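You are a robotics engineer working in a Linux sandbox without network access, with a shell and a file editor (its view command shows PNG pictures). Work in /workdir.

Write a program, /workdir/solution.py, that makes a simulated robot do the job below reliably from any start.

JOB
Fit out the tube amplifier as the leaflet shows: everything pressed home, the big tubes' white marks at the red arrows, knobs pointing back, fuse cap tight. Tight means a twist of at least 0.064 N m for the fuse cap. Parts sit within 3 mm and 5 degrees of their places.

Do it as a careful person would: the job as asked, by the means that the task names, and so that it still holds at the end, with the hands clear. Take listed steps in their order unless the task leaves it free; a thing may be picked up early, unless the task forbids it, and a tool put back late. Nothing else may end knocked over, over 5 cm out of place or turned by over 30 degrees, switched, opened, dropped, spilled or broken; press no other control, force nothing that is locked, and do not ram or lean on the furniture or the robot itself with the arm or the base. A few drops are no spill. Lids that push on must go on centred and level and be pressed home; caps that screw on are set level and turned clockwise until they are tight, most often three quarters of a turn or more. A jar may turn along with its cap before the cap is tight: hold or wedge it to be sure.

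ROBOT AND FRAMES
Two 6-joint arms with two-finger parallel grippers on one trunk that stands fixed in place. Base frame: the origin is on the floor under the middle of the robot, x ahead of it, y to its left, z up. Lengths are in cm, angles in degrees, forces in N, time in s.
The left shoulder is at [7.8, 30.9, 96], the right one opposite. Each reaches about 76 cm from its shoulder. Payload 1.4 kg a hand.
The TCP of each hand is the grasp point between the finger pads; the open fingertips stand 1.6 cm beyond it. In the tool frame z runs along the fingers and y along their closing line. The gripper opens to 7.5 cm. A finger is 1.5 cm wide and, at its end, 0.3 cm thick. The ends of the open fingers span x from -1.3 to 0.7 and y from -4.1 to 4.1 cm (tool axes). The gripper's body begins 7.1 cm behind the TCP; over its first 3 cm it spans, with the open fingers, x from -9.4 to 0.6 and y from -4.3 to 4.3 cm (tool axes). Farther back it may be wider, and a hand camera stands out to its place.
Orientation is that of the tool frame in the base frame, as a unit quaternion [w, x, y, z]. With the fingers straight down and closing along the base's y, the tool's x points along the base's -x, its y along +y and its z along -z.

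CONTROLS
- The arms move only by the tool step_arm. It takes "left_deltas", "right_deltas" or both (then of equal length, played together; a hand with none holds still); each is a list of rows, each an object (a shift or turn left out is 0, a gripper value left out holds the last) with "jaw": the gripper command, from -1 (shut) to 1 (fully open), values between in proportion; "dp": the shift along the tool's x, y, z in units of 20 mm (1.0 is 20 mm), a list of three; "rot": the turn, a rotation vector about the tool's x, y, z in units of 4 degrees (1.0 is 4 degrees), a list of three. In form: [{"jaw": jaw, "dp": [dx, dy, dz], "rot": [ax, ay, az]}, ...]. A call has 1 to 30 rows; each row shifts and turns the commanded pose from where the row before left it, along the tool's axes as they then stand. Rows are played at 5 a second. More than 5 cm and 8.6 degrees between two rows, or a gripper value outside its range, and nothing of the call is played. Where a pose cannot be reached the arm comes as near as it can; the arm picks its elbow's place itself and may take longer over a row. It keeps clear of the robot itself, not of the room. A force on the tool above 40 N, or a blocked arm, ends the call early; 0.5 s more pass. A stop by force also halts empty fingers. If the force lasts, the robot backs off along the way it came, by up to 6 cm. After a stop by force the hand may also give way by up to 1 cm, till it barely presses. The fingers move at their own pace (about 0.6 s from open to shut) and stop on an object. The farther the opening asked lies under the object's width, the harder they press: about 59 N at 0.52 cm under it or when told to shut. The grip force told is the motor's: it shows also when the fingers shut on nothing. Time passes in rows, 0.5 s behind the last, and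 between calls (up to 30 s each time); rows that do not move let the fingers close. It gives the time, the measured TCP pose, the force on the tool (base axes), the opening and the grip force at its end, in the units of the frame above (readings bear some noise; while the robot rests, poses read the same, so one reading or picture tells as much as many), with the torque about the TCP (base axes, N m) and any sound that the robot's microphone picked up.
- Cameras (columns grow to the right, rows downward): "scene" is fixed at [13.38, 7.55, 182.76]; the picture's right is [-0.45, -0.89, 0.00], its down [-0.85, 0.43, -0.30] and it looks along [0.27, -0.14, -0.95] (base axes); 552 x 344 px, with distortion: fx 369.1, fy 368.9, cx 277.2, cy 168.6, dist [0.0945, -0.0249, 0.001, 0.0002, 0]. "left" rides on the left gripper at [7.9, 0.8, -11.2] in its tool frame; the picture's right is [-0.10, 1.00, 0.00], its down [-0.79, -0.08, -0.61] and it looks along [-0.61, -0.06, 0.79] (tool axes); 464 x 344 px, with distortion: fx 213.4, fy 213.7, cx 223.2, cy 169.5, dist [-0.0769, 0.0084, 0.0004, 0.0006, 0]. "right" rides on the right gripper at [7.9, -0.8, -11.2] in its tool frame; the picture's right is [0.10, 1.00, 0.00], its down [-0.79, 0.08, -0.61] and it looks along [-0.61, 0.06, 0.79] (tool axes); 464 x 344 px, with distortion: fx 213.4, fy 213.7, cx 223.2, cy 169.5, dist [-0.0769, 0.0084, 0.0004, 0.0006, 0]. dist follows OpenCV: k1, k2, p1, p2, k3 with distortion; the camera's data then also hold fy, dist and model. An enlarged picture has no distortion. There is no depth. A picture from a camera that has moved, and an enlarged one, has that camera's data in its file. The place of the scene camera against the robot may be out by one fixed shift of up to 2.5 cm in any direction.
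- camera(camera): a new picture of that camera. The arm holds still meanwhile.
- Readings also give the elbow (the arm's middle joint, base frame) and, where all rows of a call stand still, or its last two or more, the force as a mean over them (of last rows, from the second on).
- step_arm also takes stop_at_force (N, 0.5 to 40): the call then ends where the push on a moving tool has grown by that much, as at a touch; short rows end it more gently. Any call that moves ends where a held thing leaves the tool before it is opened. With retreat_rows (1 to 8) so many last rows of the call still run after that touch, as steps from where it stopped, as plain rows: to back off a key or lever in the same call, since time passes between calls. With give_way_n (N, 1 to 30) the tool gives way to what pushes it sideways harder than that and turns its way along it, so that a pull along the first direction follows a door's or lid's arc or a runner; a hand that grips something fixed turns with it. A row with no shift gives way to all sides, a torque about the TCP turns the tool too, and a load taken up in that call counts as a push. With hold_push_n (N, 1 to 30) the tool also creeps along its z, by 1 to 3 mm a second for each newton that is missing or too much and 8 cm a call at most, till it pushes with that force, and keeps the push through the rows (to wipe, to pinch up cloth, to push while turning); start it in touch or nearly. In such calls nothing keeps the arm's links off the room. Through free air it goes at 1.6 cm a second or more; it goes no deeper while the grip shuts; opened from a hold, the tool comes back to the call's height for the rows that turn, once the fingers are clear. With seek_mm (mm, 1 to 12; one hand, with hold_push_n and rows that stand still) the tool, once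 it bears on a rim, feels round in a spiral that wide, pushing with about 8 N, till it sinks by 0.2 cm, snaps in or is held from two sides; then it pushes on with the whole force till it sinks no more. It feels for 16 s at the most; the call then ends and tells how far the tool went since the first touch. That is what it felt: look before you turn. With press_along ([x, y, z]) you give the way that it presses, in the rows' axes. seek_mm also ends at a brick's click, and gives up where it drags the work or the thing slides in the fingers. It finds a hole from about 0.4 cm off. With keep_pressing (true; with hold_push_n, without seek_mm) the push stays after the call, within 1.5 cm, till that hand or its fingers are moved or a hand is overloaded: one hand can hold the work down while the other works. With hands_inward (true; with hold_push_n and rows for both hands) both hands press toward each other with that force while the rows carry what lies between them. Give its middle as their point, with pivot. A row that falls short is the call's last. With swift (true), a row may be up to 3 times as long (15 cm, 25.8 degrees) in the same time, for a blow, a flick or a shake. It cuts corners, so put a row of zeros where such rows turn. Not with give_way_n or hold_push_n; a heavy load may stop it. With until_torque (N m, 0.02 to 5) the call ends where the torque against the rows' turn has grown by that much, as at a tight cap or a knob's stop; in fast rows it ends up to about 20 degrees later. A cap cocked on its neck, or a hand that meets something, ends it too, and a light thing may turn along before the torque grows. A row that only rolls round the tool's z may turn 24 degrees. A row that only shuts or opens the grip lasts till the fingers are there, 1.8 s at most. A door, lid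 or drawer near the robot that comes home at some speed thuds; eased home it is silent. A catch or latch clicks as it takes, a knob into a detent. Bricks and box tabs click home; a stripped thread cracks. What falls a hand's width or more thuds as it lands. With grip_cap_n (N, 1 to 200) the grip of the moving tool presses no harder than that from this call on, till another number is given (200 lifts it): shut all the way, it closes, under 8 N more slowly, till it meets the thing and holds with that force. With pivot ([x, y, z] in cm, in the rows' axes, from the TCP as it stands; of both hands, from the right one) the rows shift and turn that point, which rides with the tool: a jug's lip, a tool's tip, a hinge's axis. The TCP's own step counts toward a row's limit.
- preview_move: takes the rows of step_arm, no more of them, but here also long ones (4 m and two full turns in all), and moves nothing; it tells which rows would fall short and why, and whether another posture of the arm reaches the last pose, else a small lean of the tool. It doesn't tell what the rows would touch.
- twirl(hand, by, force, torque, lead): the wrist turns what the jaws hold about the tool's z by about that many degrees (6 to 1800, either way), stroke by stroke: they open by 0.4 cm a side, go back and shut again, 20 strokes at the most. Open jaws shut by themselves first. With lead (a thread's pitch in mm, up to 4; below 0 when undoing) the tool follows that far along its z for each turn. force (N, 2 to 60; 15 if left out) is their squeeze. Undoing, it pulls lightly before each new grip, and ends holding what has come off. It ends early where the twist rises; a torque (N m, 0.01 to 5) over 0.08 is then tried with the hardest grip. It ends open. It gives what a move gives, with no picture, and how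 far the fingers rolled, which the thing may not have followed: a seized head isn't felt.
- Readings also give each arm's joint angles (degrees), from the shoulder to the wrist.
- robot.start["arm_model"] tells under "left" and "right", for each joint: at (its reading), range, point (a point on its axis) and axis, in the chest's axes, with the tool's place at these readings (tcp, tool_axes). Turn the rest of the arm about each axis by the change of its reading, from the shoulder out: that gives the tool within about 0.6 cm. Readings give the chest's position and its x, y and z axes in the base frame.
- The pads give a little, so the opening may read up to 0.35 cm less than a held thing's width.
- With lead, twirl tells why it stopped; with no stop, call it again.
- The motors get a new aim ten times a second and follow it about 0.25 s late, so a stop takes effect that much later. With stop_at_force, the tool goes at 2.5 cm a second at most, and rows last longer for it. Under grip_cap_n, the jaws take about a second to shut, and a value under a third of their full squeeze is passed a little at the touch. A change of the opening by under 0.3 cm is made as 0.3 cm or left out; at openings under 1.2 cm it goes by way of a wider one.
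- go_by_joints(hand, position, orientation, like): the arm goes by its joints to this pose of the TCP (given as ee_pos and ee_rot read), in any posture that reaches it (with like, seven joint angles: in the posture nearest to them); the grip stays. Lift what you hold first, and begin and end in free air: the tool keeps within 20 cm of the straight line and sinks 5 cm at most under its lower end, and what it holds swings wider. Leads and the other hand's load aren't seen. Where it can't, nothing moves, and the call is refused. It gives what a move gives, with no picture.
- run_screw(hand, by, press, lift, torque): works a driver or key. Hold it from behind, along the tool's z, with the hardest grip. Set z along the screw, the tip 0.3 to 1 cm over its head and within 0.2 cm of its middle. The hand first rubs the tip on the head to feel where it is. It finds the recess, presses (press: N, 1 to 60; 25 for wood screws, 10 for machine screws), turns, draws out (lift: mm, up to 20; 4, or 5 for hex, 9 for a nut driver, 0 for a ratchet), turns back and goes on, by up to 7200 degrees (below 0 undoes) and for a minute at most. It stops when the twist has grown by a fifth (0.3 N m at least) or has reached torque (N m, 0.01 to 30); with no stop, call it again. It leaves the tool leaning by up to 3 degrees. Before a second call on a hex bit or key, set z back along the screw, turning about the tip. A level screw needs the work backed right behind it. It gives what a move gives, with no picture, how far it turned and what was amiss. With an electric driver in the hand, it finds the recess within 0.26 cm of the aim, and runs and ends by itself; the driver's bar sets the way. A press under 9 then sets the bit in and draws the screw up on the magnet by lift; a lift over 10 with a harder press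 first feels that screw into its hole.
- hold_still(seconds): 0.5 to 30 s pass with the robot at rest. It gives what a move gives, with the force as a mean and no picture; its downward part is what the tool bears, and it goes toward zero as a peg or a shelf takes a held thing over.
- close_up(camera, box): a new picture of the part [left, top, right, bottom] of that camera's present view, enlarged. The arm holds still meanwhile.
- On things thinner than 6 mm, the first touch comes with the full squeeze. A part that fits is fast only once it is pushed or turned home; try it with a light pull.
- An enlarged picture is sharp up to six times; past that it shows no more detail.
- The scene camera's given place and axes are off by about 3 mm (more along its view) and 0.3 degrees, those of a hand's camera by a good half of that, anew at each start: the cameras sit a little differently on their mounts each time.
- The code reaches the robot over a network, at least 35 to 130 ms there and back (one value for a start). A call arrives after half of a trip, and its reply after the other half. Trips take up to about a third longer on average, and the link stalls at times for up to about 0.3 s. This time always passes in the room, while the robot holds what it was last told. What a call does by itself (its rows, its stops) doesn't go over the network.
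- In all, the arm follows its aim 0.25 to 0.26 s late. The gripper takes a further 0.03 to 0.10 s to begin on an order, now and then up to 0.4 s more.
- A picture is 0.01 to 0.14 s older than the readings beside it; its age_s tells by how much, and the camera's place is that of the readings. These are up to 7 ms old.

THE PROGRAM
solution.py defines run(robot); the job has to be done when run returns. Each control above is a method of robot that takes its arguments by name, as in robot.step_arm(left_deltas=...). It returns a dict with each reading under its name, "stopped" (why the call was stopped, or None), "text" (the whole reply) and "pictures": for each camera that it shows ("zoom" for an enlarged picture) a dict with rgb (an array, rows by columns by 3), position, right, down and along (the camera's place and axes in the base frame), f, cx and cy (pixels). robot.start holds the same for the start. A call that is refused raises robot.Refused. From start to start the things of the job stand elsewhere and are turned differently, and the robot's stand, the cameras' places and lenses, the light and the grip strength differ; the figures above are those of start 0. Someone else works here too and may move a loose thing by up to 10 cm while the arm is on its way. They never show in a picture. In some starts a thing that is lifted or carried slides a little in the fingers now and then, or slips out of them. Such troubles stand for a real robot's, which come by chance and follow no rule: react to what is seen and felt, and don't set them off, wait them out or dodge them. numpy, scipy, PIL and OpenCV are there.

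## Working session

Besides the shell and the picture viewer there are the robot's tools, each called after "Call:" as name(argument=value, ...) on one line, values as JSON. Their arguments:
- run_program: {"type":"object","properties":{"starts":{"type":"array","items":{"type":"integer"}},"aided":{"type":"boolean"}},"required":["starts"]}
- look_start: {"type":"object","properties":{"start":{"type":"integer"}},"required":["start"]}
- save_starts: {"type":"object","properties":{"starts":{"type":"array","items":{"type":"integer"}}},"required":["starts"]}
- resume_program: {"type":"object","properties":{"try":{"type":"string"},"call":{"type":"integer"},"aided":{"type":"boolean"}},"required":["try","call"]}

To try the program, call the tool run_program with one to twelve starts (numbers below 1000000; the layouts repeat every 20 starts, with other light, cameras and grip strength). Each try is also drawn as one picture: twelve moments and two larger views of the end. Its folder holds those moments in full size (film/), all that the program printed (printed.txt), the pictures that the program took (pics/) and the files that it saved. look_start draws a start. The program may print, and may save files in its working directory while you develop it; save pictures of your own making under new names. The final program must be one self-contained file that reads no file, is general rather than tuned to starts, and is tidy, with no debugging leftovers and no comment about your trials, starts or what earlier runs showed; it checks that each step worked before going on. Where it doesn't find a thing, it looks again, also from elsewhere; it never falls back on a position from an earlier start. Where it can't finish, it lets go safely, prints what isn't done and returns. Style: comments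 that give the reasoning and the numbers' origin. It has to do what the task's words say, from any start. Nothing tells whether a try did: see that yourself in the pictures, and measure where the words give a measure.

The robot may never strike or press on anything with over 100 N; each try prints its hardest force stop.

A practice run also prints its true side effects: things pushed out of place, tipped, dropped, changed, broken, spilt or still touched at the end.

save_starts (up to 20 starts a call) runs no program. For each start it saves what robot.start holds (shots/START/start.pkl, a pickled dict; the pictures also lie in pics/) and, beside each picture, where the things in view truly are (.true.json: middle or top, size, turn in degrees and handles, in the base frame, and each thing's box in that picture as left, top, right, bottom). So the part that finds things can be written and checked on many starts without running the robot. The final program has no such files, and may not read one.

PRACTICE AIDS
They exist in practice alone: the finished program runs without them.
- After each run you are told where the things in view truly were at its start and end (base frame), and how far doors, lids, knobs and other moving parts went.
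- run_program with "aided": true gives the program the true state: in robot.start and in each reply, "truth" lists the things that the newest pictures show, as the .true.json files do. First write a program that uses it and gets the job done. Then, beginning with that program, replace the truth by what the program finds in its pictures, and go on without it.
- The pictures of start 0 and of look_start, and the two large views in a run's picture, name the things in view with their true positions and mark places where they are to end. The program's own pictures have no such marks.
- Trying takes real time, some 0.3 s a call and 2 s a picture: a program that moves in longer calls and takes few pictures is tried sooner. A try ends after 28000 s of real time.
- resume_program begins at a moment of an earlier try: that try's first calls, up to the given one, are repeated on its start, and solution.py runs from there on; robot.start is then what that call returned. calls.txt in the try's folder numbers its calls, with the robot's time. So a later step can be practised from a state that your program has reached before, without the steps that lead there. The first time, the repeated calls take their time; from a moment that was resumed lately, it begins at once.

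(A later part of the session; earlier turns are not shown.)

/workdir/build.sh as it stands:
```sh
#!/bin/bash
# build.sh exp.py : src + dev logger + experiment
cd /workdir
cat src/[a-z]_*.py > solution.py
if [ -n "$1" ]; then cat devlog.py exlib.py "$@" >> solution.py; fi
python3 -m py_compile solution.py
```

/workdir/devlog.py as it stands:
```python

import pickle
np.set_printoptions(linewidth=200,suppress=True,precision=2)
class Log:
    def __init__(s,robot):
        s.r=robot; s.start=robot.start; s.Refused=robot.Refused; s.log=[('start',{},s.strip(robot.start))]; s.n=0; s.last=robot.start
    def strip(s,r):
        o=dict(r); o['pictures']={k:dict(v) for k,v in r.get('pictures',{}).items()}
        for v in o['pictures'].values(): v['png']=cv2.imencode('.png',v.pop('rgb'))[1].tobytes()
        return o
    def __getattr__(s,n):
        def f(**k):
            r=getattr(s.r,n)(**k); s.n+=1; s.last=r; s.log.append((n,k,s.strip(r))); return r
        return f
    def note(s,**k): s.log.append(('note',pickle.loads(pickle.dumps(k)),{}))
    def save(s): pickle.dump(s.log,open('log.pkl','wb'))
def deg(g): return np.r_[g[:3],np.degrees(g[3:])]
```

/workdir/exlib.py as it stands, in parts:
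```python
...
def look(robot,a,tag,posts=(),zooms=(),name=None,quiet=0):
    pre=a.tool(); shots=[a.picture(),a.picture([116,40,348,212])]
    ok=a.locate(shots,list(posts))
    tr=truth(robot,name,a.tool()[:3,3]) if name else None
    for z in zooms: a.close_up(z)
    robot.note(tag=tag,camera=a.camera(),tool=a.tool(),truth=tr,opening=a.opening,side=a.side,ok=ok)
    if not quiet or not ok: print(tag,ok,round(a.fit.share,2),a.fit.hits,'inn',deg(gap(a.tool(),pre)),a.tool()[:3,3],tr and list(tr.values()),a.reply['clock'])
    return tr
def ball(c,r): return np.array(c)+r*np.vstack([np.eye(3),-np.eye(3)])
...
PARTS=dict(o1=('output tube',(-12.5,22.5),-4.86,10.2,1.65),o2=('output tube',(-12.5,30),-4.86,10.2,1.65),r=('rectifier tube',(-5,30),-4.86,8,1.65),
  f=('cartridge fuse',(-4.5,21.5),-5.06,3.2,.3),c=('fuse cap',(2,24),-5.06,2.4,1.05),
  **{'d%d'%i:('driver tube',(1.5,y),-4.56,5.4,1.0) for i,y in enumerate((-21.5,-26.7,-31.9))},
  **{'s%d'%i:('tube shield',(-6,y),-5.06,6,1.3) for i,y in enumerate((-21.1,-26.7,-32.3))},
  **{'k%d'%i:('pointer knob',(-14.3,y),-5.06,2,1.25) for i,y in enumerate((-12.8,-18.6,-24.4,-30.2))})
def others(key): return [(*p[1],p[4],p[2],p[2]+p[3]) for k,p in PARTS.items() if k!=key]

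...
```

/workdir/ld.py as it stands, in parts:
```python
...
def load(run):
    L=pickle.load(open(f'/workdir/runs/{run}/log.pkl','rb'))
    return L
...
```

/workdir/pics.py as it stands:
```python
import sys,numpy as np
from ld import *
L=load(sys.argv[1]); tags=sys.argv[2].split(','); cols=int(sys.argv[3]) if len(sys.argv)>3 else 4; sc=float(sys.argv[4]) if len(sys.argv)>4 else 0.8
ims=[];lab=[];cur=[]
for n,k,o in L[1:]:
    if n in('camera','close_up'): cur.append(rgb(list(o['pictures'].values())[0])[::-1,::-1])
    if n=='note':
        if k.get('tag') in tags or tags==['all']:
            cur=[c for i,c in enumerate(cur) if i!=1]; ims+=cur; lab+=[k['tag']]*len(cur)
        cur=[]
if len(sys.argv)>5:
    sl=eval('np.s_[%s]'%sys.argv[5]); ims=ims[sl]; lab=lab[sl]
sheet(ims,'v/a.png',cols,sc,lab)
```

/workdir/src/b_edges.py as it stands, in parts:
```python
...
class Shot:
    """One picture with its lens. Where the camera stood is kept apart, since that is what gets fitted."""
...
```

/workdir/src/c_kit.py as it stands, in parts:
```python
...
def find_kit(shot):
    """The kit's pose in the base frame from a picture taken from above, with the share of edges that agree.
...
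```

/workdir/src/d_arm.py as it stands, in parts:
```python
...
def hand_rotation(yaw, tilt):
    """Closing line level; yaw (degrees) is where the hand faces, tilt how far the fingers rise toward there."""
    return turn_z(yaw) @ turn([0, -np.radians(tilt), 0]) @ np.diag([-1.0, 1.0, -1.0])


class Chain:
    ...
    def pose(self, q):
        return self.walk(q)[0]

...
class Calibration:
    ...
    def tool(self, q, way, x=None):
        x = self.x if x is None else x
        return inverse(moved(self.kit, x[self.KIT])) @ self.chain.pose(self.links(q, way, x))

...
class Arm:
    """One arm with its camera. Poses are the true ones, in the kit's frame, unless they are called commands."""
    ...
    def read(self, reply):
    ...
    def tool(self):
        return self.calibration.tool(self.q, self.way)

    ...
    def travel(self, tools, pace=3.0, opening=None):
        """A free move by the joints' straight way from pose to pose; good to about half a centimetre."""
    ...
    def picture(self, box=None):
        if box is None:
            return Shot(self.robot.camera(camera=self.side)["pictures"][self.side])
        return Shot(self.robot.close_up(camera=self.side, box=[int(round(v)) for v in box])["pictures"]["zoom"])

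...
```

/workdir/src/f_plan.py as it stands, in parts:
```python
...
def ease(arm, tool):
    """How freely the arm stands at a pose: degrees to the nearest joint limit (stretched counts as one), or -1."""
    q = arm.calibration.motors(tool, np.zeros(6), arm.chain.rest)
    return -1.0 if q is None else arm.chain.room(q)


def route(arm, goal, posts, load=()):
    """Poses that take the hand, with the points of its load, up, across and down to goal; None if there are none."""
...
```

View /workdir/v/a.png

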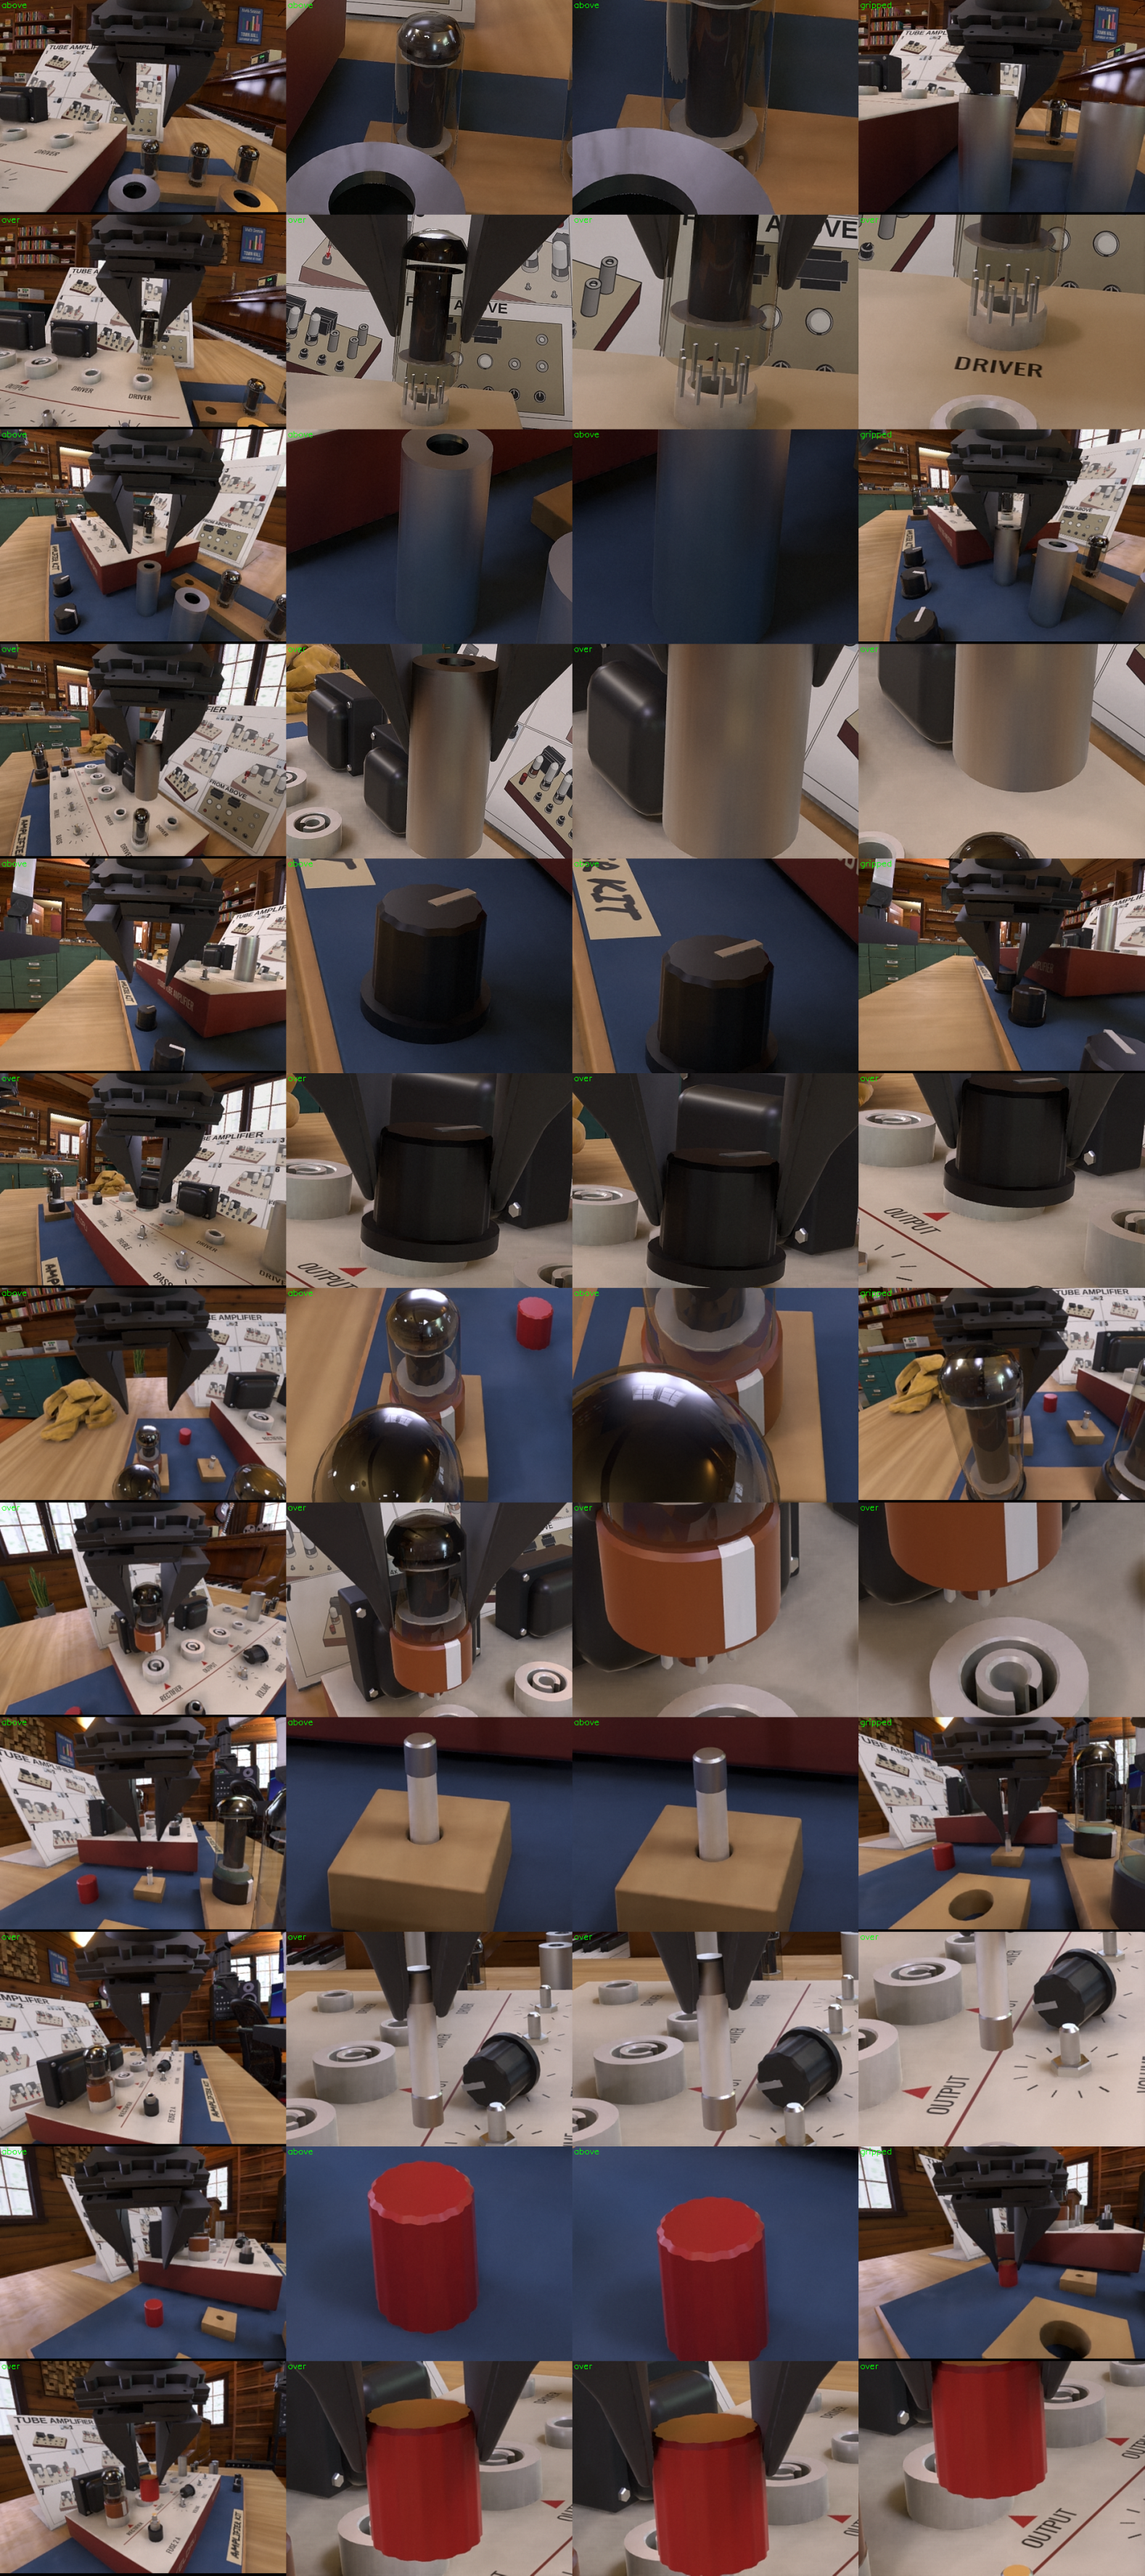

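```bash
cd /workdir && cat > t17.py <<'EOF'
import numpy as np,pickle,glob,sys
exec(''.join(open(f).read() for f in sorted(glob.glob('src/[a-z]_*.py'))))
np.set_printoptions(linewidth=200,suppress=True,precision=2)
class R: start=pickle.load(open('shots/0/start.pkl','rb'))
kit=pose(None,(58,0,80.46))
a=Arm(R,'left',kit)
print('fuse holder ease by tilt (rows) and yaw (cols -120..120)')
for tilt in (0,10,15,20,25,30,35,45):
    print(tilt,[int(ease(a,pose(hand_rotation(y,tilt),(-6.6,13,2.8)))) for y in range(-120,121,15)])
print('overview')
for x in (-25,-20,-15,-10):
  for z in (8,12,16):
    print(x,z,[int(ease(a,pose(hand_rotation(0,t),(x,25,z)))) for t in (-30,-20,-10,0,10,20)])
print(np.degrees(a.chain.limits))
EOF
python3 t17.py
```

```text
fuse holder ease by tilt (rows) and yaw (cols -120..120)
0 [22, 19, 15, 11, 6, -1, -1, -1, -1, 4, 10, 14, 18, 21, 12, -1, -1]
10 [18, 21, 23, 25, 27, 28, 29, 29, 29, 27, 26, 24, 21, 19, 8, -1, -1]
15 [16, 21, 26, 31, 35, 38, 39, 39, 38, 36, 32, 28, 23, 17, 6, -1, -1]
20 [13, 21, 30, 37, 42, 46, 49, 49, 47, 44, 38, 31, 24, 15, 4, -1, -1]
25 [10, 21, 32, 42, 50, 55, 58, 58, 56, 51, 44, 35, 24, 13, 1, -1, -1]
30 [6, 21, 35, 47, 57, 63, 67, 67, 64, 59, 50, 38, 25, 10, -1, -1, -1]
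35 [1, 20, 37, 52, 64, 72, 75, 75, 73, 66, 56, 42, 25, 6, -1, -1, -1]
45 [-1, 17, 42, 48, 56, 66, 63, 62, 65, 59, 50, 44, 24, -1, -1, -1, -1]
overview
-25 8 [1, 12, 22, 33, 43, 45]
-25 12 [-1, 4, 14, 24, 34, 44]
-25 16 [-1, -1, 5, 15, 25, 35]
-20 8 [-1, 4, 17, 29, 41, 54]
-20 12 [-1, -1, 8, 20, 32, 44]
-20 16 [-1, -1, 0, 12, 23, 35]
-15 8 [-1, -1, 9, 23, 37, 51]
-15 12 [-1, -1, 0, 15, 29, 43]
-15 16 [-1, -1, -1, 6, 20, 34]
-10 8 [-1, -1, -1, 14, 31, 47]
-10 12 [-1, -1, -1, 5, 23, 39]
-10 16 [-1, -1, -1, -1, 13, 30]
[[-148.  173.]
 [ -88.  118.]
 [   2.  175.]
 [ -88.   88.]
 [   2.  178.]
 [-118.  118.]]
```

```bash
cd /workdir && cat > e7.py <<'EOF'
def run(robot):
    robot=Log(robot)
    try:
        kit,_=find_kit(Shot(robot.start['pictures']['scene'])); posts=others('')
        for side,s,keys in (('left',1,['o1','o2','r','f','c']),('right',-1,['d0','d1','d2','s0','s1','s2','k0','k1','k2','k3'])):
            a=Arm(robot,side,kit); home=a.tool()
            Z=lambda k:ball((*PARTS[k][1],PARTS[k][2]+PARTS[k][3]/2),PARTS[k][3]/2+.6)
            for p,yaw,tilt in (((-13,20*s,14),0,10),((-13,27*s,11),0,5),((-10,16*s,11),50*s,5),((-9,33*s,11),-55*s,5)):
                a.travel([pose(hand_rotation(yaw,tilt),p)]); look(robot,a,'view',posts,zooms=[Z(k) for k in keys])
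                for b in ([0,0,232,172],[232,0,464,172]): a.picture(b)
                robot.note(tag='tiles')
            for k,yaw,tilt in ((('o1',30,35),('r',-60,35),('f',-70,40),('c',-40,35)) if s>0 else (('d0',50,40),('s1',20,35),('k1',30,40),('k3',-20,40))):
                name,xy,foot,length,radius=PARTS[k]
                a.travel(route(a,pose(hand_rotation(yaw,tilt),(*xy,foot+length+2.8)),posts),opening=4); look(robot,a,'near',posts,zooms=[Z(k)]); robot.note(tag='key',key=k)
            a.travel(route(a,home,posts))
    finally: robot.save()
EOF
./build.sh e7.py && python3 mock.py | tail -3
```

```text
near False 0.0 0 inn [ 0.  0.  0.  0. -0. -0.] [-14.33 -18.92  -0.49] None 52.00000000000016
near False 0.0 0 inn [ 0.  0.  0.  0. -0.  0.] [-14.36 -29.98  -0.39] None 55.500000000000206
mock time 12.639602661132812
```

Call:
run_program(starts=[2,3,4,7,8], aided=true)

```text
start 2: the program ran to its end; ended at 92 s after 134 calls; force stops 0; side effects: none; picture: runs/017_start2/film.png
truly, at the start (base frame, cm): rectifier tube middle [53.0, 30.0, 79.6], turned -55.0 degrees; output tube middle [45.5, 22.5, 80.7], turned -140.0 degrees; output tube middle [45.5, 30.0, 80.7], turned -70.0 degrees; driver tube middle [59.5, -21.5, 78.6], turned -90.0 degrees; driver tube middle [59.5, -26.7, 78.6], turned -90.0 degrees; driver tube middle [59.5, -31.9, 78.6], turned -90.0 degrees; tube shield middle [52.0, -21.1, 78.4], turned -90.0 degrees; tube shield middle [52.0, -26.7, 78.4], turned -90.0 degrees; tube shield middle [52.0, -32.3, 78.4], turned -90.0 degrees; fuse cap middle [60.0, 24.0, 76.6], turned -90.0 degrees; pointer knob middle [43.7, -12.8, 76.4], turned -65.0 degrees; pointer knob middle [43.7, -18.6, 76.4], turned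 -130.0 degrees; pointer knob middle [43.7, -24.4, 76.4], turned -25.0 degrees; pointer knob middle [43.7, -30.2, 76.4], turned -105.0 degrees
truly, at the end (base frame, cm): cartridge fuse middle [53.5, 21.5, 77.0], turned -90.0 degrees; rectifier tube middle [53.0, 30.0, 79.6], turned -55.0 degrees; output tube middle [45.5, 22.5, 80.7], turned -140.0 degrees; output tube middle [45.5, 30.0, 80.7], turned -70.0 degrees; driver tube middle [59.5, -21.5, 78.6], turned -90.0 degrees; driver tube middle [59.5, -26.7, 78.6], turned -90.0 degrees; driver tube middle [59.5, -31.9, 78.6], turned -90.0 degrees; tube shield middle [52.0, -21.1, 78.4], turned -90.0 degrees; tube shield middle [52.0, -26.7, 78.4], turned -90.0 degrees; tube shield middle [52.0, -32.3, 78.4], turned -90.0 degrees; fuse cap middle [60.0, 24.0, 76.6], turned -90.0 degrees; pointer knob middle [43.7, -12.8, 76.4], turned -65.0 degrees; pointer knob middle [43.7, -18.6, 76.4], turned -130.0 degrees; pointer knob middle [43.7, -24.4, 76.4], turned -25.0 degrees; pointer knob middle [43.7, -30.2, 76.4], turned -105.0 degrees
view True 0.96 740 inn [-0.23 -0.4   0.47  1.46  1.96  3.09] [-13.52  19.94  14.31] None 4.1
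view True 0.95 534 inn [ 0.1  -0.1   0.02 -0.09  0.11 -0.04] [-12.93  26.87  11.18] None 7.6
view True 0.95 516 inn [-0.2   0.14  0.    0.05  0.06  0.05] [-10.08  16.27  10.76] None 12.0
view True 0.96 447 inn [-0.03 -0.04 -0.1  -0.16  0.11 -0.08] [-8.97 32.59 10.96] None 18.4
near True 0.96 349 inn [ 0.2  -0.07  0.04 -0.3  -0.29 -0.03] [-12.08  22.65   8.22] None 25.3
near True 0.85 388 inn [-0.04 -0.06  0.12 -0.05  0.08  0.01] [-5.09 29.71  6.25] None 32.3
near True 0.67 267 inn [-0.05 -0.14 -0.08  0.02  0.04 -0.23] [-4.53 21.69  1.09] None 36.0
near True 0.61 204 inn [-0.06  0.16  0.05  0.15  0.21  0.35] [ 2.01 24.15  0.1 ] None 41.2
view True 0.94 730 inn [-0.6  -0.84  0.84 -0.78 -0.95  1.01] [-13.9  -20.99  14.58] None 50.9
view True 0.91 505 inn [ 0.01 -0.03  0.01  0.15  0.06 -0.  ] [-12.81 -26.8   11.26] None 55.5
view True 0.97 461 inn [ 0.06  0.12 -0.04  0.04 -0.1   0.03] [ -9.89 -16.01  10.77] None 61.0
view True 0.94 325 inn [ 0.02  0.06 -0.03  0.05  0.    0.06] [ -8.95 -32.78  11.  ] None 68.5
near True 0.8 547 inn [-0.02 -0.1   0.   -0.27  0.12 -0.13] [  1.71 -21.87   3.9 ] None 73.2
near True 0.79 360 inn [-0.01 -0.05  0.13  0.02 -0.21 -0.1 ] [ -5.99 -26.22   3.87] None 78.0
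near True 0.74 347 inn [-0.07 -0.02 -0.04 -0.2   0.16  0.1 ] [-14.5  -18.87  -0.41] None 82.1
near True 0.83 174 inn [ 0.09  0.16  0.08  0.28 -0.15  0.2 ] [-14.28 -29.84  -0.23] None 86.9

start 3: the program ran to its end; ended at 75 s after 134 calls; force stops 0; side effects: none; picture: runs/017_start3/film.png
truly, at the start (base frame, cm): rectifier tube middle [53.0, 30.0, 79.6], turned -55.0 degrees; output tube middle [45.5, 22.5, 80.7], turned -140.0 degrees; output tube middle [45.5, 30.0, 80.7], turned -70.0 degrees; driver tube middle [59.5, -21.5, 78.6], turned -90.0 degrees; driver tube middle [59.5, -26.7, 78.6], turned -90.0 degrees; driver tube middle [59.5, -31.9, 78.6], turned -90.0 degrees; tube shield middle [52.0, -21.1, 78.4], turned -90.0 degrees; tube shield middle [52.0, -26.7, 78.4], turned -90.0 degrees; tube shield middle [52.0, -32.3, 78.4], turned -90.0 degrees; fuse cap middle [60.0, 24.0, 76.6], turned -90.0 degrees; pointer knob middle [43.7, -12.8, 76.4], turned -65.0 degrees; pointer knob middle [43.7, -18.6, 76.4], turned -130.0 degrees; pointer knob middle [43.7, -24.4, 76.4], turned -25.0 degrees; pointer knob middle [43.7, -30.2, 76.4], turned -105.0 degrees; amplifier kit board middle [55.0, 0.0, 75.7], turned -90.0 degrees; amplifier chassis middle [58.0, 0.0, 81.2], turned -90.0 degrees
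truly, at the end (base frame, cm): cartridge fuse middle [53.5, 21.5, 77.0], turned -90.0 degrees; rectifier tube middle [53.0, 30.0, 79.6], turned -55.0 degrees; output tube middle [45.5, 22.5, 80.7], turned -140.0 degrees; output tube middle [45.5, 30.0, 80.7], turned -70.0 degrees; driver tube middle [59.5, -21.5, 78.6], turned -90.0 degrees; driver tube middle [59.5, -26.7, 78.6], turned -90.0 degrees; driver tube middle [59.5, -31.9, 78.6], turned -90.0 degrees; tube shield middle [52.0, -21.1, 78.4], turned -90.0 degrees; tube shield middle [52.0, -26.7, 78.4], turned -90.0 degrees; tube shield middle [52.0, -32.3, 78.4], turned -90.0 degrees; fuse cap middle [60.0, 24.0, 76.6], turned -90.0 degrees; pointer knob middle [43.7, -12.8, 76.4], turned -65.0 degrees; pointer knob middle [43.7, -18.6, 76.4], turned -130.0 degrees; pointer knob middle [43.7, -24.4, 76.4], turned -25.0 degrees; pointer knob middle [43.7, -30.2, 76.4], turned -105.0 degrees; amplifier kit board middle [55.0, 0.0, 75.7], turned -90.0 degrees
view True 0.93 776 inn [ 0.61 -2.48  2.08  0.78 -5.08  1.95] [-12.81  17.53  15.82] None 2.7
view True 0.94 538 inn [-0.    0.07 -0.04 -0.03  0.06 -0.14] [-12.92  27.22  11.18] None 5.2
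view True 0.94 510 inn [-0.06  0.18 -0.07  0.07  0.29  0.05] [-9.88 16.33 10.7 ] None 8.6
view True 0.94 432 inn [ 0.1  -0.14 -0.01 -0.15 -0.05 -0.23] [-8.85 32.57 11.09] None 14.0
near True 0.92 364 inn [-0.32  0.08 -0.21 -0.27 -0.14  0.07] [-12.8   23.     7.72] None 19.9
near True 0.82 373 inn [-0.05 -0.05  0.07 -0.1  -0.06 -0.06] [-5.   29.63  6.06] None 26.7
near True 0.62 232 inn [-0.01 -0.18 -0.05  0.08 -0.17 -0.32] [-4.55 21.68  0.88] None 30.2
near True 0.62 216 inn [-0.06 -0.   -0.    0.17  0.29  0.22] [ 1.89 24.14  0.17] None 34.9
view True 0.93 692 inn [ 0.5  -2.26  1.54  0.37  0.37 -0.8 ] [-12.68 -22.45  15.45] None 43.5
view True 0.91 500 inn [ 0.05 -0.03  0.05  0.24  0.02  0.02] [-12.86 -26.65  11.08] None 46.1
view True 0.97 454 inn [-0.05  0.04 -0.03 -0.04  0.06 -0.04] [ -9.91 -16.2   10.7 ] None 49.8
view True 0.92 315 inn [ 0.05  0.13 -0.06  0.11 -0.01  0.14] [ -8.91 -32.84  10.98] None 55.5
near True 0.78 541 inn [-0.2   0.    0.16 -0.03  0.38  0.01] [  1.67 -21.88   4.01] None 58.8
near True 0.73 335 inn [ 0.03  0.02  0.17  0.24 -0.29 -0.09] [ -6.09 -26.14   3.65] None 62.5
near True 0.69 332 inn [-0.1  -0.08  0.06 -0.26  0.06  0.06] [-14.11 -18.84  -0.19] None 66.2
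near True 0.8 162 inn [ 0.11  0.12  0.04  0.32 -0.17  0.11] [-14.47 -29.9   -0.22] None 70.8

start 4: the program ran to its end; ended at 79 s after 134 calls; force stops 0; side effects: none; picture: runs/017_start4/film.png
truly, at the start (base frame, cm): rectifier tube middle [53.0, 30.0, 79.6], turned -55.0 degrees; output tube middle [45.5, 22.5, 80.7], turned -140.0 degrees; output tube middle [45.5, 30.0, 80.7], turned -70.0 degrees; driver tube middle [59.5, -21.5, 78.6], turned -90.0 degrees; driver tube middle [59.5, -26.7, 78.6], turned -90.0 degrees; driver tube middle [59.5, -31.9, 78.6], turned -90.0 degrees; tube shield middle [52.0, -21.1, 78.4], turned -90.0 degrees; tube shield middle [52.0, -26.7, 78.4], turned -90.0 degrees; tube shield middle [52.0, -32.3, 78.4], turned -90.0 degrees; fuse cap middle [60.0, 24.0, 76.6], turned -90.0 degrees; pointer knob middle [43.7, -12.8, 76.4], turned -65.0 degrees; pointer knob middle [43.7, -18.6, 76.4], turned -130.0 degrees; pointer knob middle [43.7, -24.4, 76.4], turned -25.0 degrees; pointer knob middle [43.7, -30.2, 76.4], turned -105.0 degrees; amplifier kit board middle [55.0, 0.0, 75.7], turned -90.0 degrees; amplifier chassis middle [58.0, 0.0, 81.2], turned -90.0 degrees
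truly, at the end (base frame, cm): cartridge fuse middle [53.5, 21.5, 77.0], turned -90.0 degrees; rectifier tube middle [53.0, 30.0, 79.6], turned -55.0 degrees; output tube middle [45.5, 22.5, 80.7], turned -140.0 degrees; output tube middle [45.5, 30.0, 80.7], turned -70.0 degrees; driver tube middle [59.5, -21.5, 78.6], turned -90.0 degrees; driver tube middle [59.5, -26.7, 78.6], turned -90.0 degrees; driver tube middle [59.5, -31.9, 78.6], turned -90.0 degrees; tube shield middle [52.0, -21.1, 78.4], turned -90.0 degrees; tube shield middle [52.0, -26.7, 78.4], turned -90.0 degrees; tube shield middle [52.0, -32.3, 78.4], turned -90.0 degrees; fuse cap middle [60.0, 24.0, 76.6], turned -90.0 degrees; pointer knob middle [43.7, -12.8, 76.4], turned -65.0 degrees; pointer knob middle [43.7, -18.6, 76.4], turned -130.0 degrees; pointer knob middle [43.7, -24.4, 76.4], turned -25.0 degrees; pointer knob middle [43.7, -30.2, 76.4], turned -105.0 degrees; amplifier kit board middle [55.0, 0.0, 75.7], turned -90.0 degrees
view True 0.96 793 inn [-0.06 -0.6   1.18  1.56 -1.45 -1.24] [-13.33  19.18  15.02] None 2.9
view True 0.94 514 inn [-0.17  0.07 -0.1  -0.34  0.34  0.13] [-13.13  27.09  10.96] None 5.8
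view True 0.97 523 inn [ 0.2   0.05  0.08 -0.15 -0.19  0.01] [-9.71 16.31 10.93] None 9.4
view True 0.96 425 inn [ 0.1   0.05 -0.03  0.02 -0.01 -0.08] [-8.88 32.81 10.97] None 15.1
near True 0.95 370 inn [-0.01  0.   -0.11 -0.41 -0.37  0.1 ] [-12.49  22.8    8.05] None 21.4
near True 0.89 426 inn [-0.08 -0.01  0.03  0.09  0.02  0.01] [-5.05 29.73  6.02] None 28.0
near True 0.7 265 inn [ 0.   -0.1  -0.06  0.01 -0.02 -0.15] [-4.37 21.82  0.97] None 31.6
near True 0.69 248 inn [-0.07  0.06  0.04  0.05  0.28  0.28] [ 1.99 24.11  0.36] None 35.7
view True 0.92 693 inn [ 0.48 -0.21  0.81  0.68 -0.59 -2.74] [-12.66 -20.51  14.61] None 44.9
view True 0.91 491 inn [ 0.1   0.01  0.    0.05  0.14 -0.02] [-12.79 -26.78  11.02] None 47.9
view True 0.97 459 inn [-0.01 -0.1  -0.01 -0.13 -0.13 -0.07] [-10.   -16.28  10.85] None 52.0
view True 0.92 320 inn [-0.03  0.03 -0.04  0.06  0.03  0.14] [ -8.99 -32.7   11.1 ] None 58.2
near True 0.74 532 inn [-0.1   0.1   0.33  0.04  0.31  0.04] [  1.47 -21.97   4.13] None 61.9
near True 0.73 334 inn [ 0.01  0.02  0.17  0.12 -0.26 -0.05] [ -5.92 -26.28   3.9 ] None 65.7
near True 0.65 310 inn [-0.1  -0.09  0.03 -0.14  0.08 -0.03] [-14.36 -19.06  -0.41] None 69.6
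near True 0.82 172 inn [ 0.09 -0.01  0.16  0.33 -0.16  0.01] [-14.24 -29.86  -0.11] None 74.3

start 7: the program ran to its end; ended at 78 s after 134 calls; force stops 0; side effects: none; picture: runs/017_start7/film.png
truly, at the start (base frame, cm): rectifier tube middle [53.0, 30.0, 79.6], turned -55.0 degrees; output tube middle [45.5, 22.5, 80.7], turned -140.0 degrees; output tube middle [45.5, 30.0, 80.7], turned -70.0 degrees; driver tube middle [59.5, -21.5, 78.6], turned -90.0 degrees; driver tube middle [59.5, -26.7, 78.6], turned -90.0 degrees; driver tube middle [59.5, -31.9, 78.6], turned -90.0 degrees; tube shield middle [52.0, -21.1, 78.4], turned -90.0 degrees; tube shield middle [52.0, -26.7, 78.4], turned -90.0 degrees; tube shield middle [52.0, -32.3, 78.4], turned -90.0 degrees; fuse cap middle [60.0, 24.0, 76.6], turned -90.0 degrees; pointer knob middle [43.7, -12.8, 76.4], turned -65.0 degrees; pointer knob middle [43.7, -18.6, 76.4], turned -130.0 degrees; pointer knob middle [43.7, -24.4, 76.4], turned -25.0 degrees; pointer knob middle [43.7, -30.2, 76.4], turned -105.0 degrees
truly, at the end (base frame, cm): cartridge fuse middle [53.5, 21.5, 77.0], turned -90.0 degrees; rectifier tube middle [53.0, 30.0, 79.6], turned -55.0 degrees; output tube middle [45.5, 22.5, 80.7], turned -140.0 degrees; output tube middle [45.5, 30.0, 80.7], turned -70.0 degrees; driver tube middle [59.5, -21.5, 78.6], turned -90.0 degrees; driver tube middle [59.5, -26.7, 78.6], turned -90.0 degrees; driver tube middle [59.5, -31.9, 78.6], turned -90.0 degrees; tube shield middle [52.0, -21.1, 78.4], turned -90.0 degrees; tube shield middle [52.0, -26.7, 78.4], turned -90.0 degrees; tube shield middle [52.0, -32.3, 78.4], turned -90.0 degrees; fuse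 cap middle [60.0, 24.0, 76.6], turned -90.0 degrees; pointer knob middle [43.7, -12.8, 76.4], turned -65.0 degrees; pointer knob middle [43.7, -18.6, 76.4], turned -130.0 degrees; pointer knob middle [43.7, -24.4, 76.4], turned -25.0 degrees; pointer knob middle [46.5, -29.0, 76.4], turned -106.0 degrees
view True 0.94 762 inn [-0.32 -0.44  1.07  1.77  1.25 -2.42] [-13.42  19.79  14.78] None 4.2
view True 0.93 519 inn [-0.08 -0.01  0.03 -0.23  0.03 -0.01] [-13.13  26.9   11.23] None 6.8
view True 0.93 507 inn [-0.02  0.01  0.02  0.   -0.01  0.02] [-9.91 16.17 10.82] None 10.5
view True 0.93 428 inn [ 0.06 -0.07 -0.04 -0.06 -0.04 -0.21] [-8.91 32.58 11.06] None 16.1
near True 0.82 327 inn [-0.02  0.    0.1  -0.42  0.01 -0.09] [-12.62  22.78   8.04] None 22.2
near True 0.84 405 inn [ 0.07  0.    0.13 -0.01 -0.34  0.02] [-4.88 29.73  6.21] None 28.8
near True 0.61 223 inn [ 0.04 -0.04 -0.07 -0.02 -0.18 -0.1 ] [-4.37 22.03  1.02] None 32.2
near True 0.59 207 inn [0.02 0.05 0.11 0.29 0.06 0.15] [ 2.22 23.93  0.39] None 36.5
view True 0.94 691 inn [ 0.   -0.72  1.14 -0.09 -0.2  -2.65] [-13.16 -20.79  14.93] None 45.8
view True 0.93 517 inn [ 0.13 -0.07 -0.   -0.04  0.09 -0.02] [-12.8  -27.02  11.16] None 48.7
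view True 0.98 465 inn [-0.15 -0.09 -0.04 -0.21 -0.02  0.03] [-10.08 -16.14  10.8 ] None 52.7
view True 0.96 333 inn [-0.03  0.08 -0.03  0.06 -0.01  0.09] [ -9.04 -32.64  10.99] None 58.7
near True 0.81 585 inn [-0.12 -0.03  0.13 -0.11  0.26 -0.07] [  1.43 -21.98   4.09] None 62.3
near True 0.77 362 inn [ 0.01 -0.01  0.09  0.04 -0.13 -0.1 ] [ -6.13 -26.25   3.92] None 66.2
near True 0.74 335 inn [-0.08 -0.08  0.14 -0.09 -0.    0.03] [-14.54 -18.93  -0.37] None 69.9
near True 0.83 182 inn [ 0.09 -0.    0.02  0.28 -0.11 -0.05] [-14.38 -29.76  -0.18] None 74.3

start 8: the program ran to its end; ended at 75 s after 134 calls; force stops 0; side effects: none; picture: runs/017_start8/film.png
truly, at the start (base frame, cm): rectifier tube middle [53.0, 30.0, 79.6], turned -55.0 degrees; output tube middle [45.5, 22.5, 80.7], turned -140.0 degrees; output tube middle [45.5, 30.0, 80.7], turned -70.0 degrees; driver tube middle [59.5, -21.5, 78.6], turned -90.0 degrees; driver tube middle [59.5, -26.7, 78.6], turned -90.0 degrees; driver tube middle [59.5, -31.9, 78.6], turned -90.0 degrees; tube shield middle [52.0, -21.1, 78.4], turned -90.0 degrees; tube shield middle [52.0, -26.7, 78.4], turned -90.0 degrees; tube shield middle [52.0, -32.3, 78.4], turned -90.0 degrees; fuse cap middle [60.0, 24.0, 76.6], turned -90.0 degrees; pointer knob middle [43.7, -12.8, 76.4], turned -65.0 degrees; pointer knob middle [43.7, -18.6, 76.4], turned -130.0 degrees; pointer knob middle [43.7, -24.4, 76.4], turned -25.0 degrees; pointer knob middle [43.7, -30.2, 76.4], turned -105.0 degrees; amplifier kit board middle [55.0, 0.0, 75.7], turned -90.0 degrees; amplifier chassis middle [58.0, 0.0, 81.2], turned -90.0 degrees
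truly, at the end (base frame, cm): cartridge fuse middle [53.5, 21.5, 77.0], turned -90.0 degrees; rectifier tube middle [53.0, 30.0, 79.6], turned -55.0 degrees; output tube middle [45.5, 22.5, 80.7], turned -140.0 degrees; output tube middle [45.5, 30.0, 80.7], turned -70.0 degrees; driver tube middle [59.5, -21.5, 78.6], turned -90.0 degrees; driver tube middle [59.5, -26.7, 78.6], turned -90.0 degrees; driver tube middle [59.5, -31.9, 78.6], turned -90.0 degrees; tube shield middle [52.0, -21.1, 78.4], turned -90.0 degrees; tube shield middle [52.0, -26.7, 78.4], turned -90.0 degrees; tube shield middle [52.0, -32.3, 78.4], turned -90.0 degrees; fuse cap middle [60.0, 24.0, 76.6], turned -90.0 degrees; pointer knob middle [43.7, -12.8, 76.4], turned -65.0 degrees; pointer knob middle [43.7, -18.6, 76.4], turned -130.0 degrees; pointer knob middle [43.7, -24.4, 76.4], turned -25.0 degrees; pointer knob middle [43.7, -30.2, 76.4], turned -105.0 degrees; amplifier kit board middle [55.0, 0.0, 75.7], turned -90.0 degrees
view True 0.94 732 inn [ 0.07  0.49  1.11 -0.05 -1.65  1.1 ] [-13.08  20.33  15.16] None 3.1
view True 0.95 534 inn [0.13 0.03 0.07 0.02 0.09 0.12] [-12.71  27.05  11.19] None 5.4
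view True 0.95 520 inn [ 0.12 -0.13 -0.12  0.18 -0.09 -0.03] [-9.82 16.21 10.64] None 8.8
view True 0.95 431 inn [ 0.1  -0.01 -0.05 -0.07  0.11 -0.08] [-8.84 32.75 11.01] None 14.1
near True 0.89 355 inn [-0.11  0.03 -0.05 -0.39  0.05 -0.09] [-12.77  22.63   8.09] None 20.0
near True 0.83 405 inn [ 0.04  0.13 -0.01  0.08 -0.29  0.05] [-4.86 29.97  6.07] None 26.5
near True 0.68 258 inn [ 0.02 -0.03 -0.06  0.1   0.02 -0.03] [-4.45 21.89  0.93] None 29.8
near True 0.66 232 inn [-0.02  0.03 -0.02  0.16  0.11  0.09] [ 1.91 23.97  0.31] None 34.6
view True 0.92 748 inn [ 0.17  0.68  0.99  0.74 -2.56 -1.03] [-13.02 -19.4   14.87] None 43.6
view True 0.91 497 inn [ 0.02 -0.06  0.03  0.13  0.01  0.1 ] [-12.91 -26.85  10.97] None 46.1
view True 0.97 463 inn [ 0.09  0.03 -0.02 -0.07 -0.02 -0.04] [ -9.94 -16.16  10.82] None 49.8
view True 0.95 338 inn [ 0.03  0.09 -0.02  0.12  0.01  0.14] [ -8.82 -32.75  11.21] None 55.5
near True 0.75 527 inn [-0.02 -0.05  0.21 -0.23  0.09 -0.13] [  1.56 -21.97   4.02] None 58.7
near True 0.71 336 inn [-0.06  0.03  0.12  0.01 -0.17 -0.07] [ -6.26 -26.28   3.79] None 62.5
near True 0.67 319 inn [-0.06 -0.08  0.08 -0.13  0.08 -0.02] [-14.26 -18.93  -0.33] None 66.2
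near True 0.76 163 inn [ 0.07  0.12  0.03  0.28 -0.09  0.13] [-14.4  -29.71  -0.32] None 70.7
```

```bash
cd /workdir; cat runs/017_start3/printed.txt; python3 pics.py 017_start3 view 7 0.55 ':34' && echo ok
```

```text
view True 0.93 776 inn [ 0.61 -2.48  2.08  0.78 -5.08  1.95] [-12.81  17.53  15.82] None 2.7
view True 0.94 538 inn [-0.    0.07 -0.04 -0.03  0.06 -0.14] [-12.92  27.22  11.18] None 5.2
view True 0.94 510 inn [-0.06  0.18 -0.07  0.07  0.29  0.05] [-9.88 16.33 10.7 ] None 8.6
view True 0.94 432 inn [ 0.1  -0.14 -0.01 -0.15 -0.05 -0.23] [-8.85 32.57 11.09] None 14.0
near True 0.92 364 inn [-0.32  0.08 -0.21 -0.27 -0.14  0.07] [-12.8   23.     7.72] None 19.9
near True 0.82 373 inn [-0.05 -0.05  0.07 -0.1  -0.06 -0.06] [-5.   29.63  6.06] None 26.7
near True 0.62 232 inn [-0.01 -0.18 -0.05  0.08 -0.17 -0.32] [-4.55 21.68  0.88] None 30.2
near True 0.62 216 inn [-0.06 -0.   -0.    0.17  0.29  0.22] [ 1.89 24.14  0.17] None 34.9
view True 0.93 692 inn [ 0.5  -2.26  1.54  0.37  0.37 -0.8 ] [-12.68 -22.45  15.45] None 43.5
view True 0.91 500 inn [ 0.05 -0.03  0.05  0.24  0.02  0.02] [-12.86 -26.65  11.08] None 46.1
view True 0.97 454 inn [-0.05  0.04 -0.03 -0.04  0.06 -0.04] [ -9.91 -16.2   10.7 ] None 49.8
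view True 0.92 315 inn [ 0.05  0.13 -0.06  0.11 -0.01  0.14] [ -8.91 -32.84  10.98] None 55.5
near True 0.78 541 inn [-0.2   0.    0.16 -0.03  0.38  0.01] [  1.67 -21.88   4.01] None 58.8
near True 0.73 335 inn [ 0.03  0.02  0.17  0.24 -0.29 -0.09] [ -6.09 -26.14   3.65] None 62.5
near True 0.69 332 inn [-0.1  -0.08  0.06 -0.26  0.06  0.06] [-14.11 -18.84  -0.19] None 66.2
near True 0.8 162 inn [ 0.11  0.12  0.04  0.32 -0.17  0.11] [-14.47 -29.9   -0.22] None 70.8
ok
```

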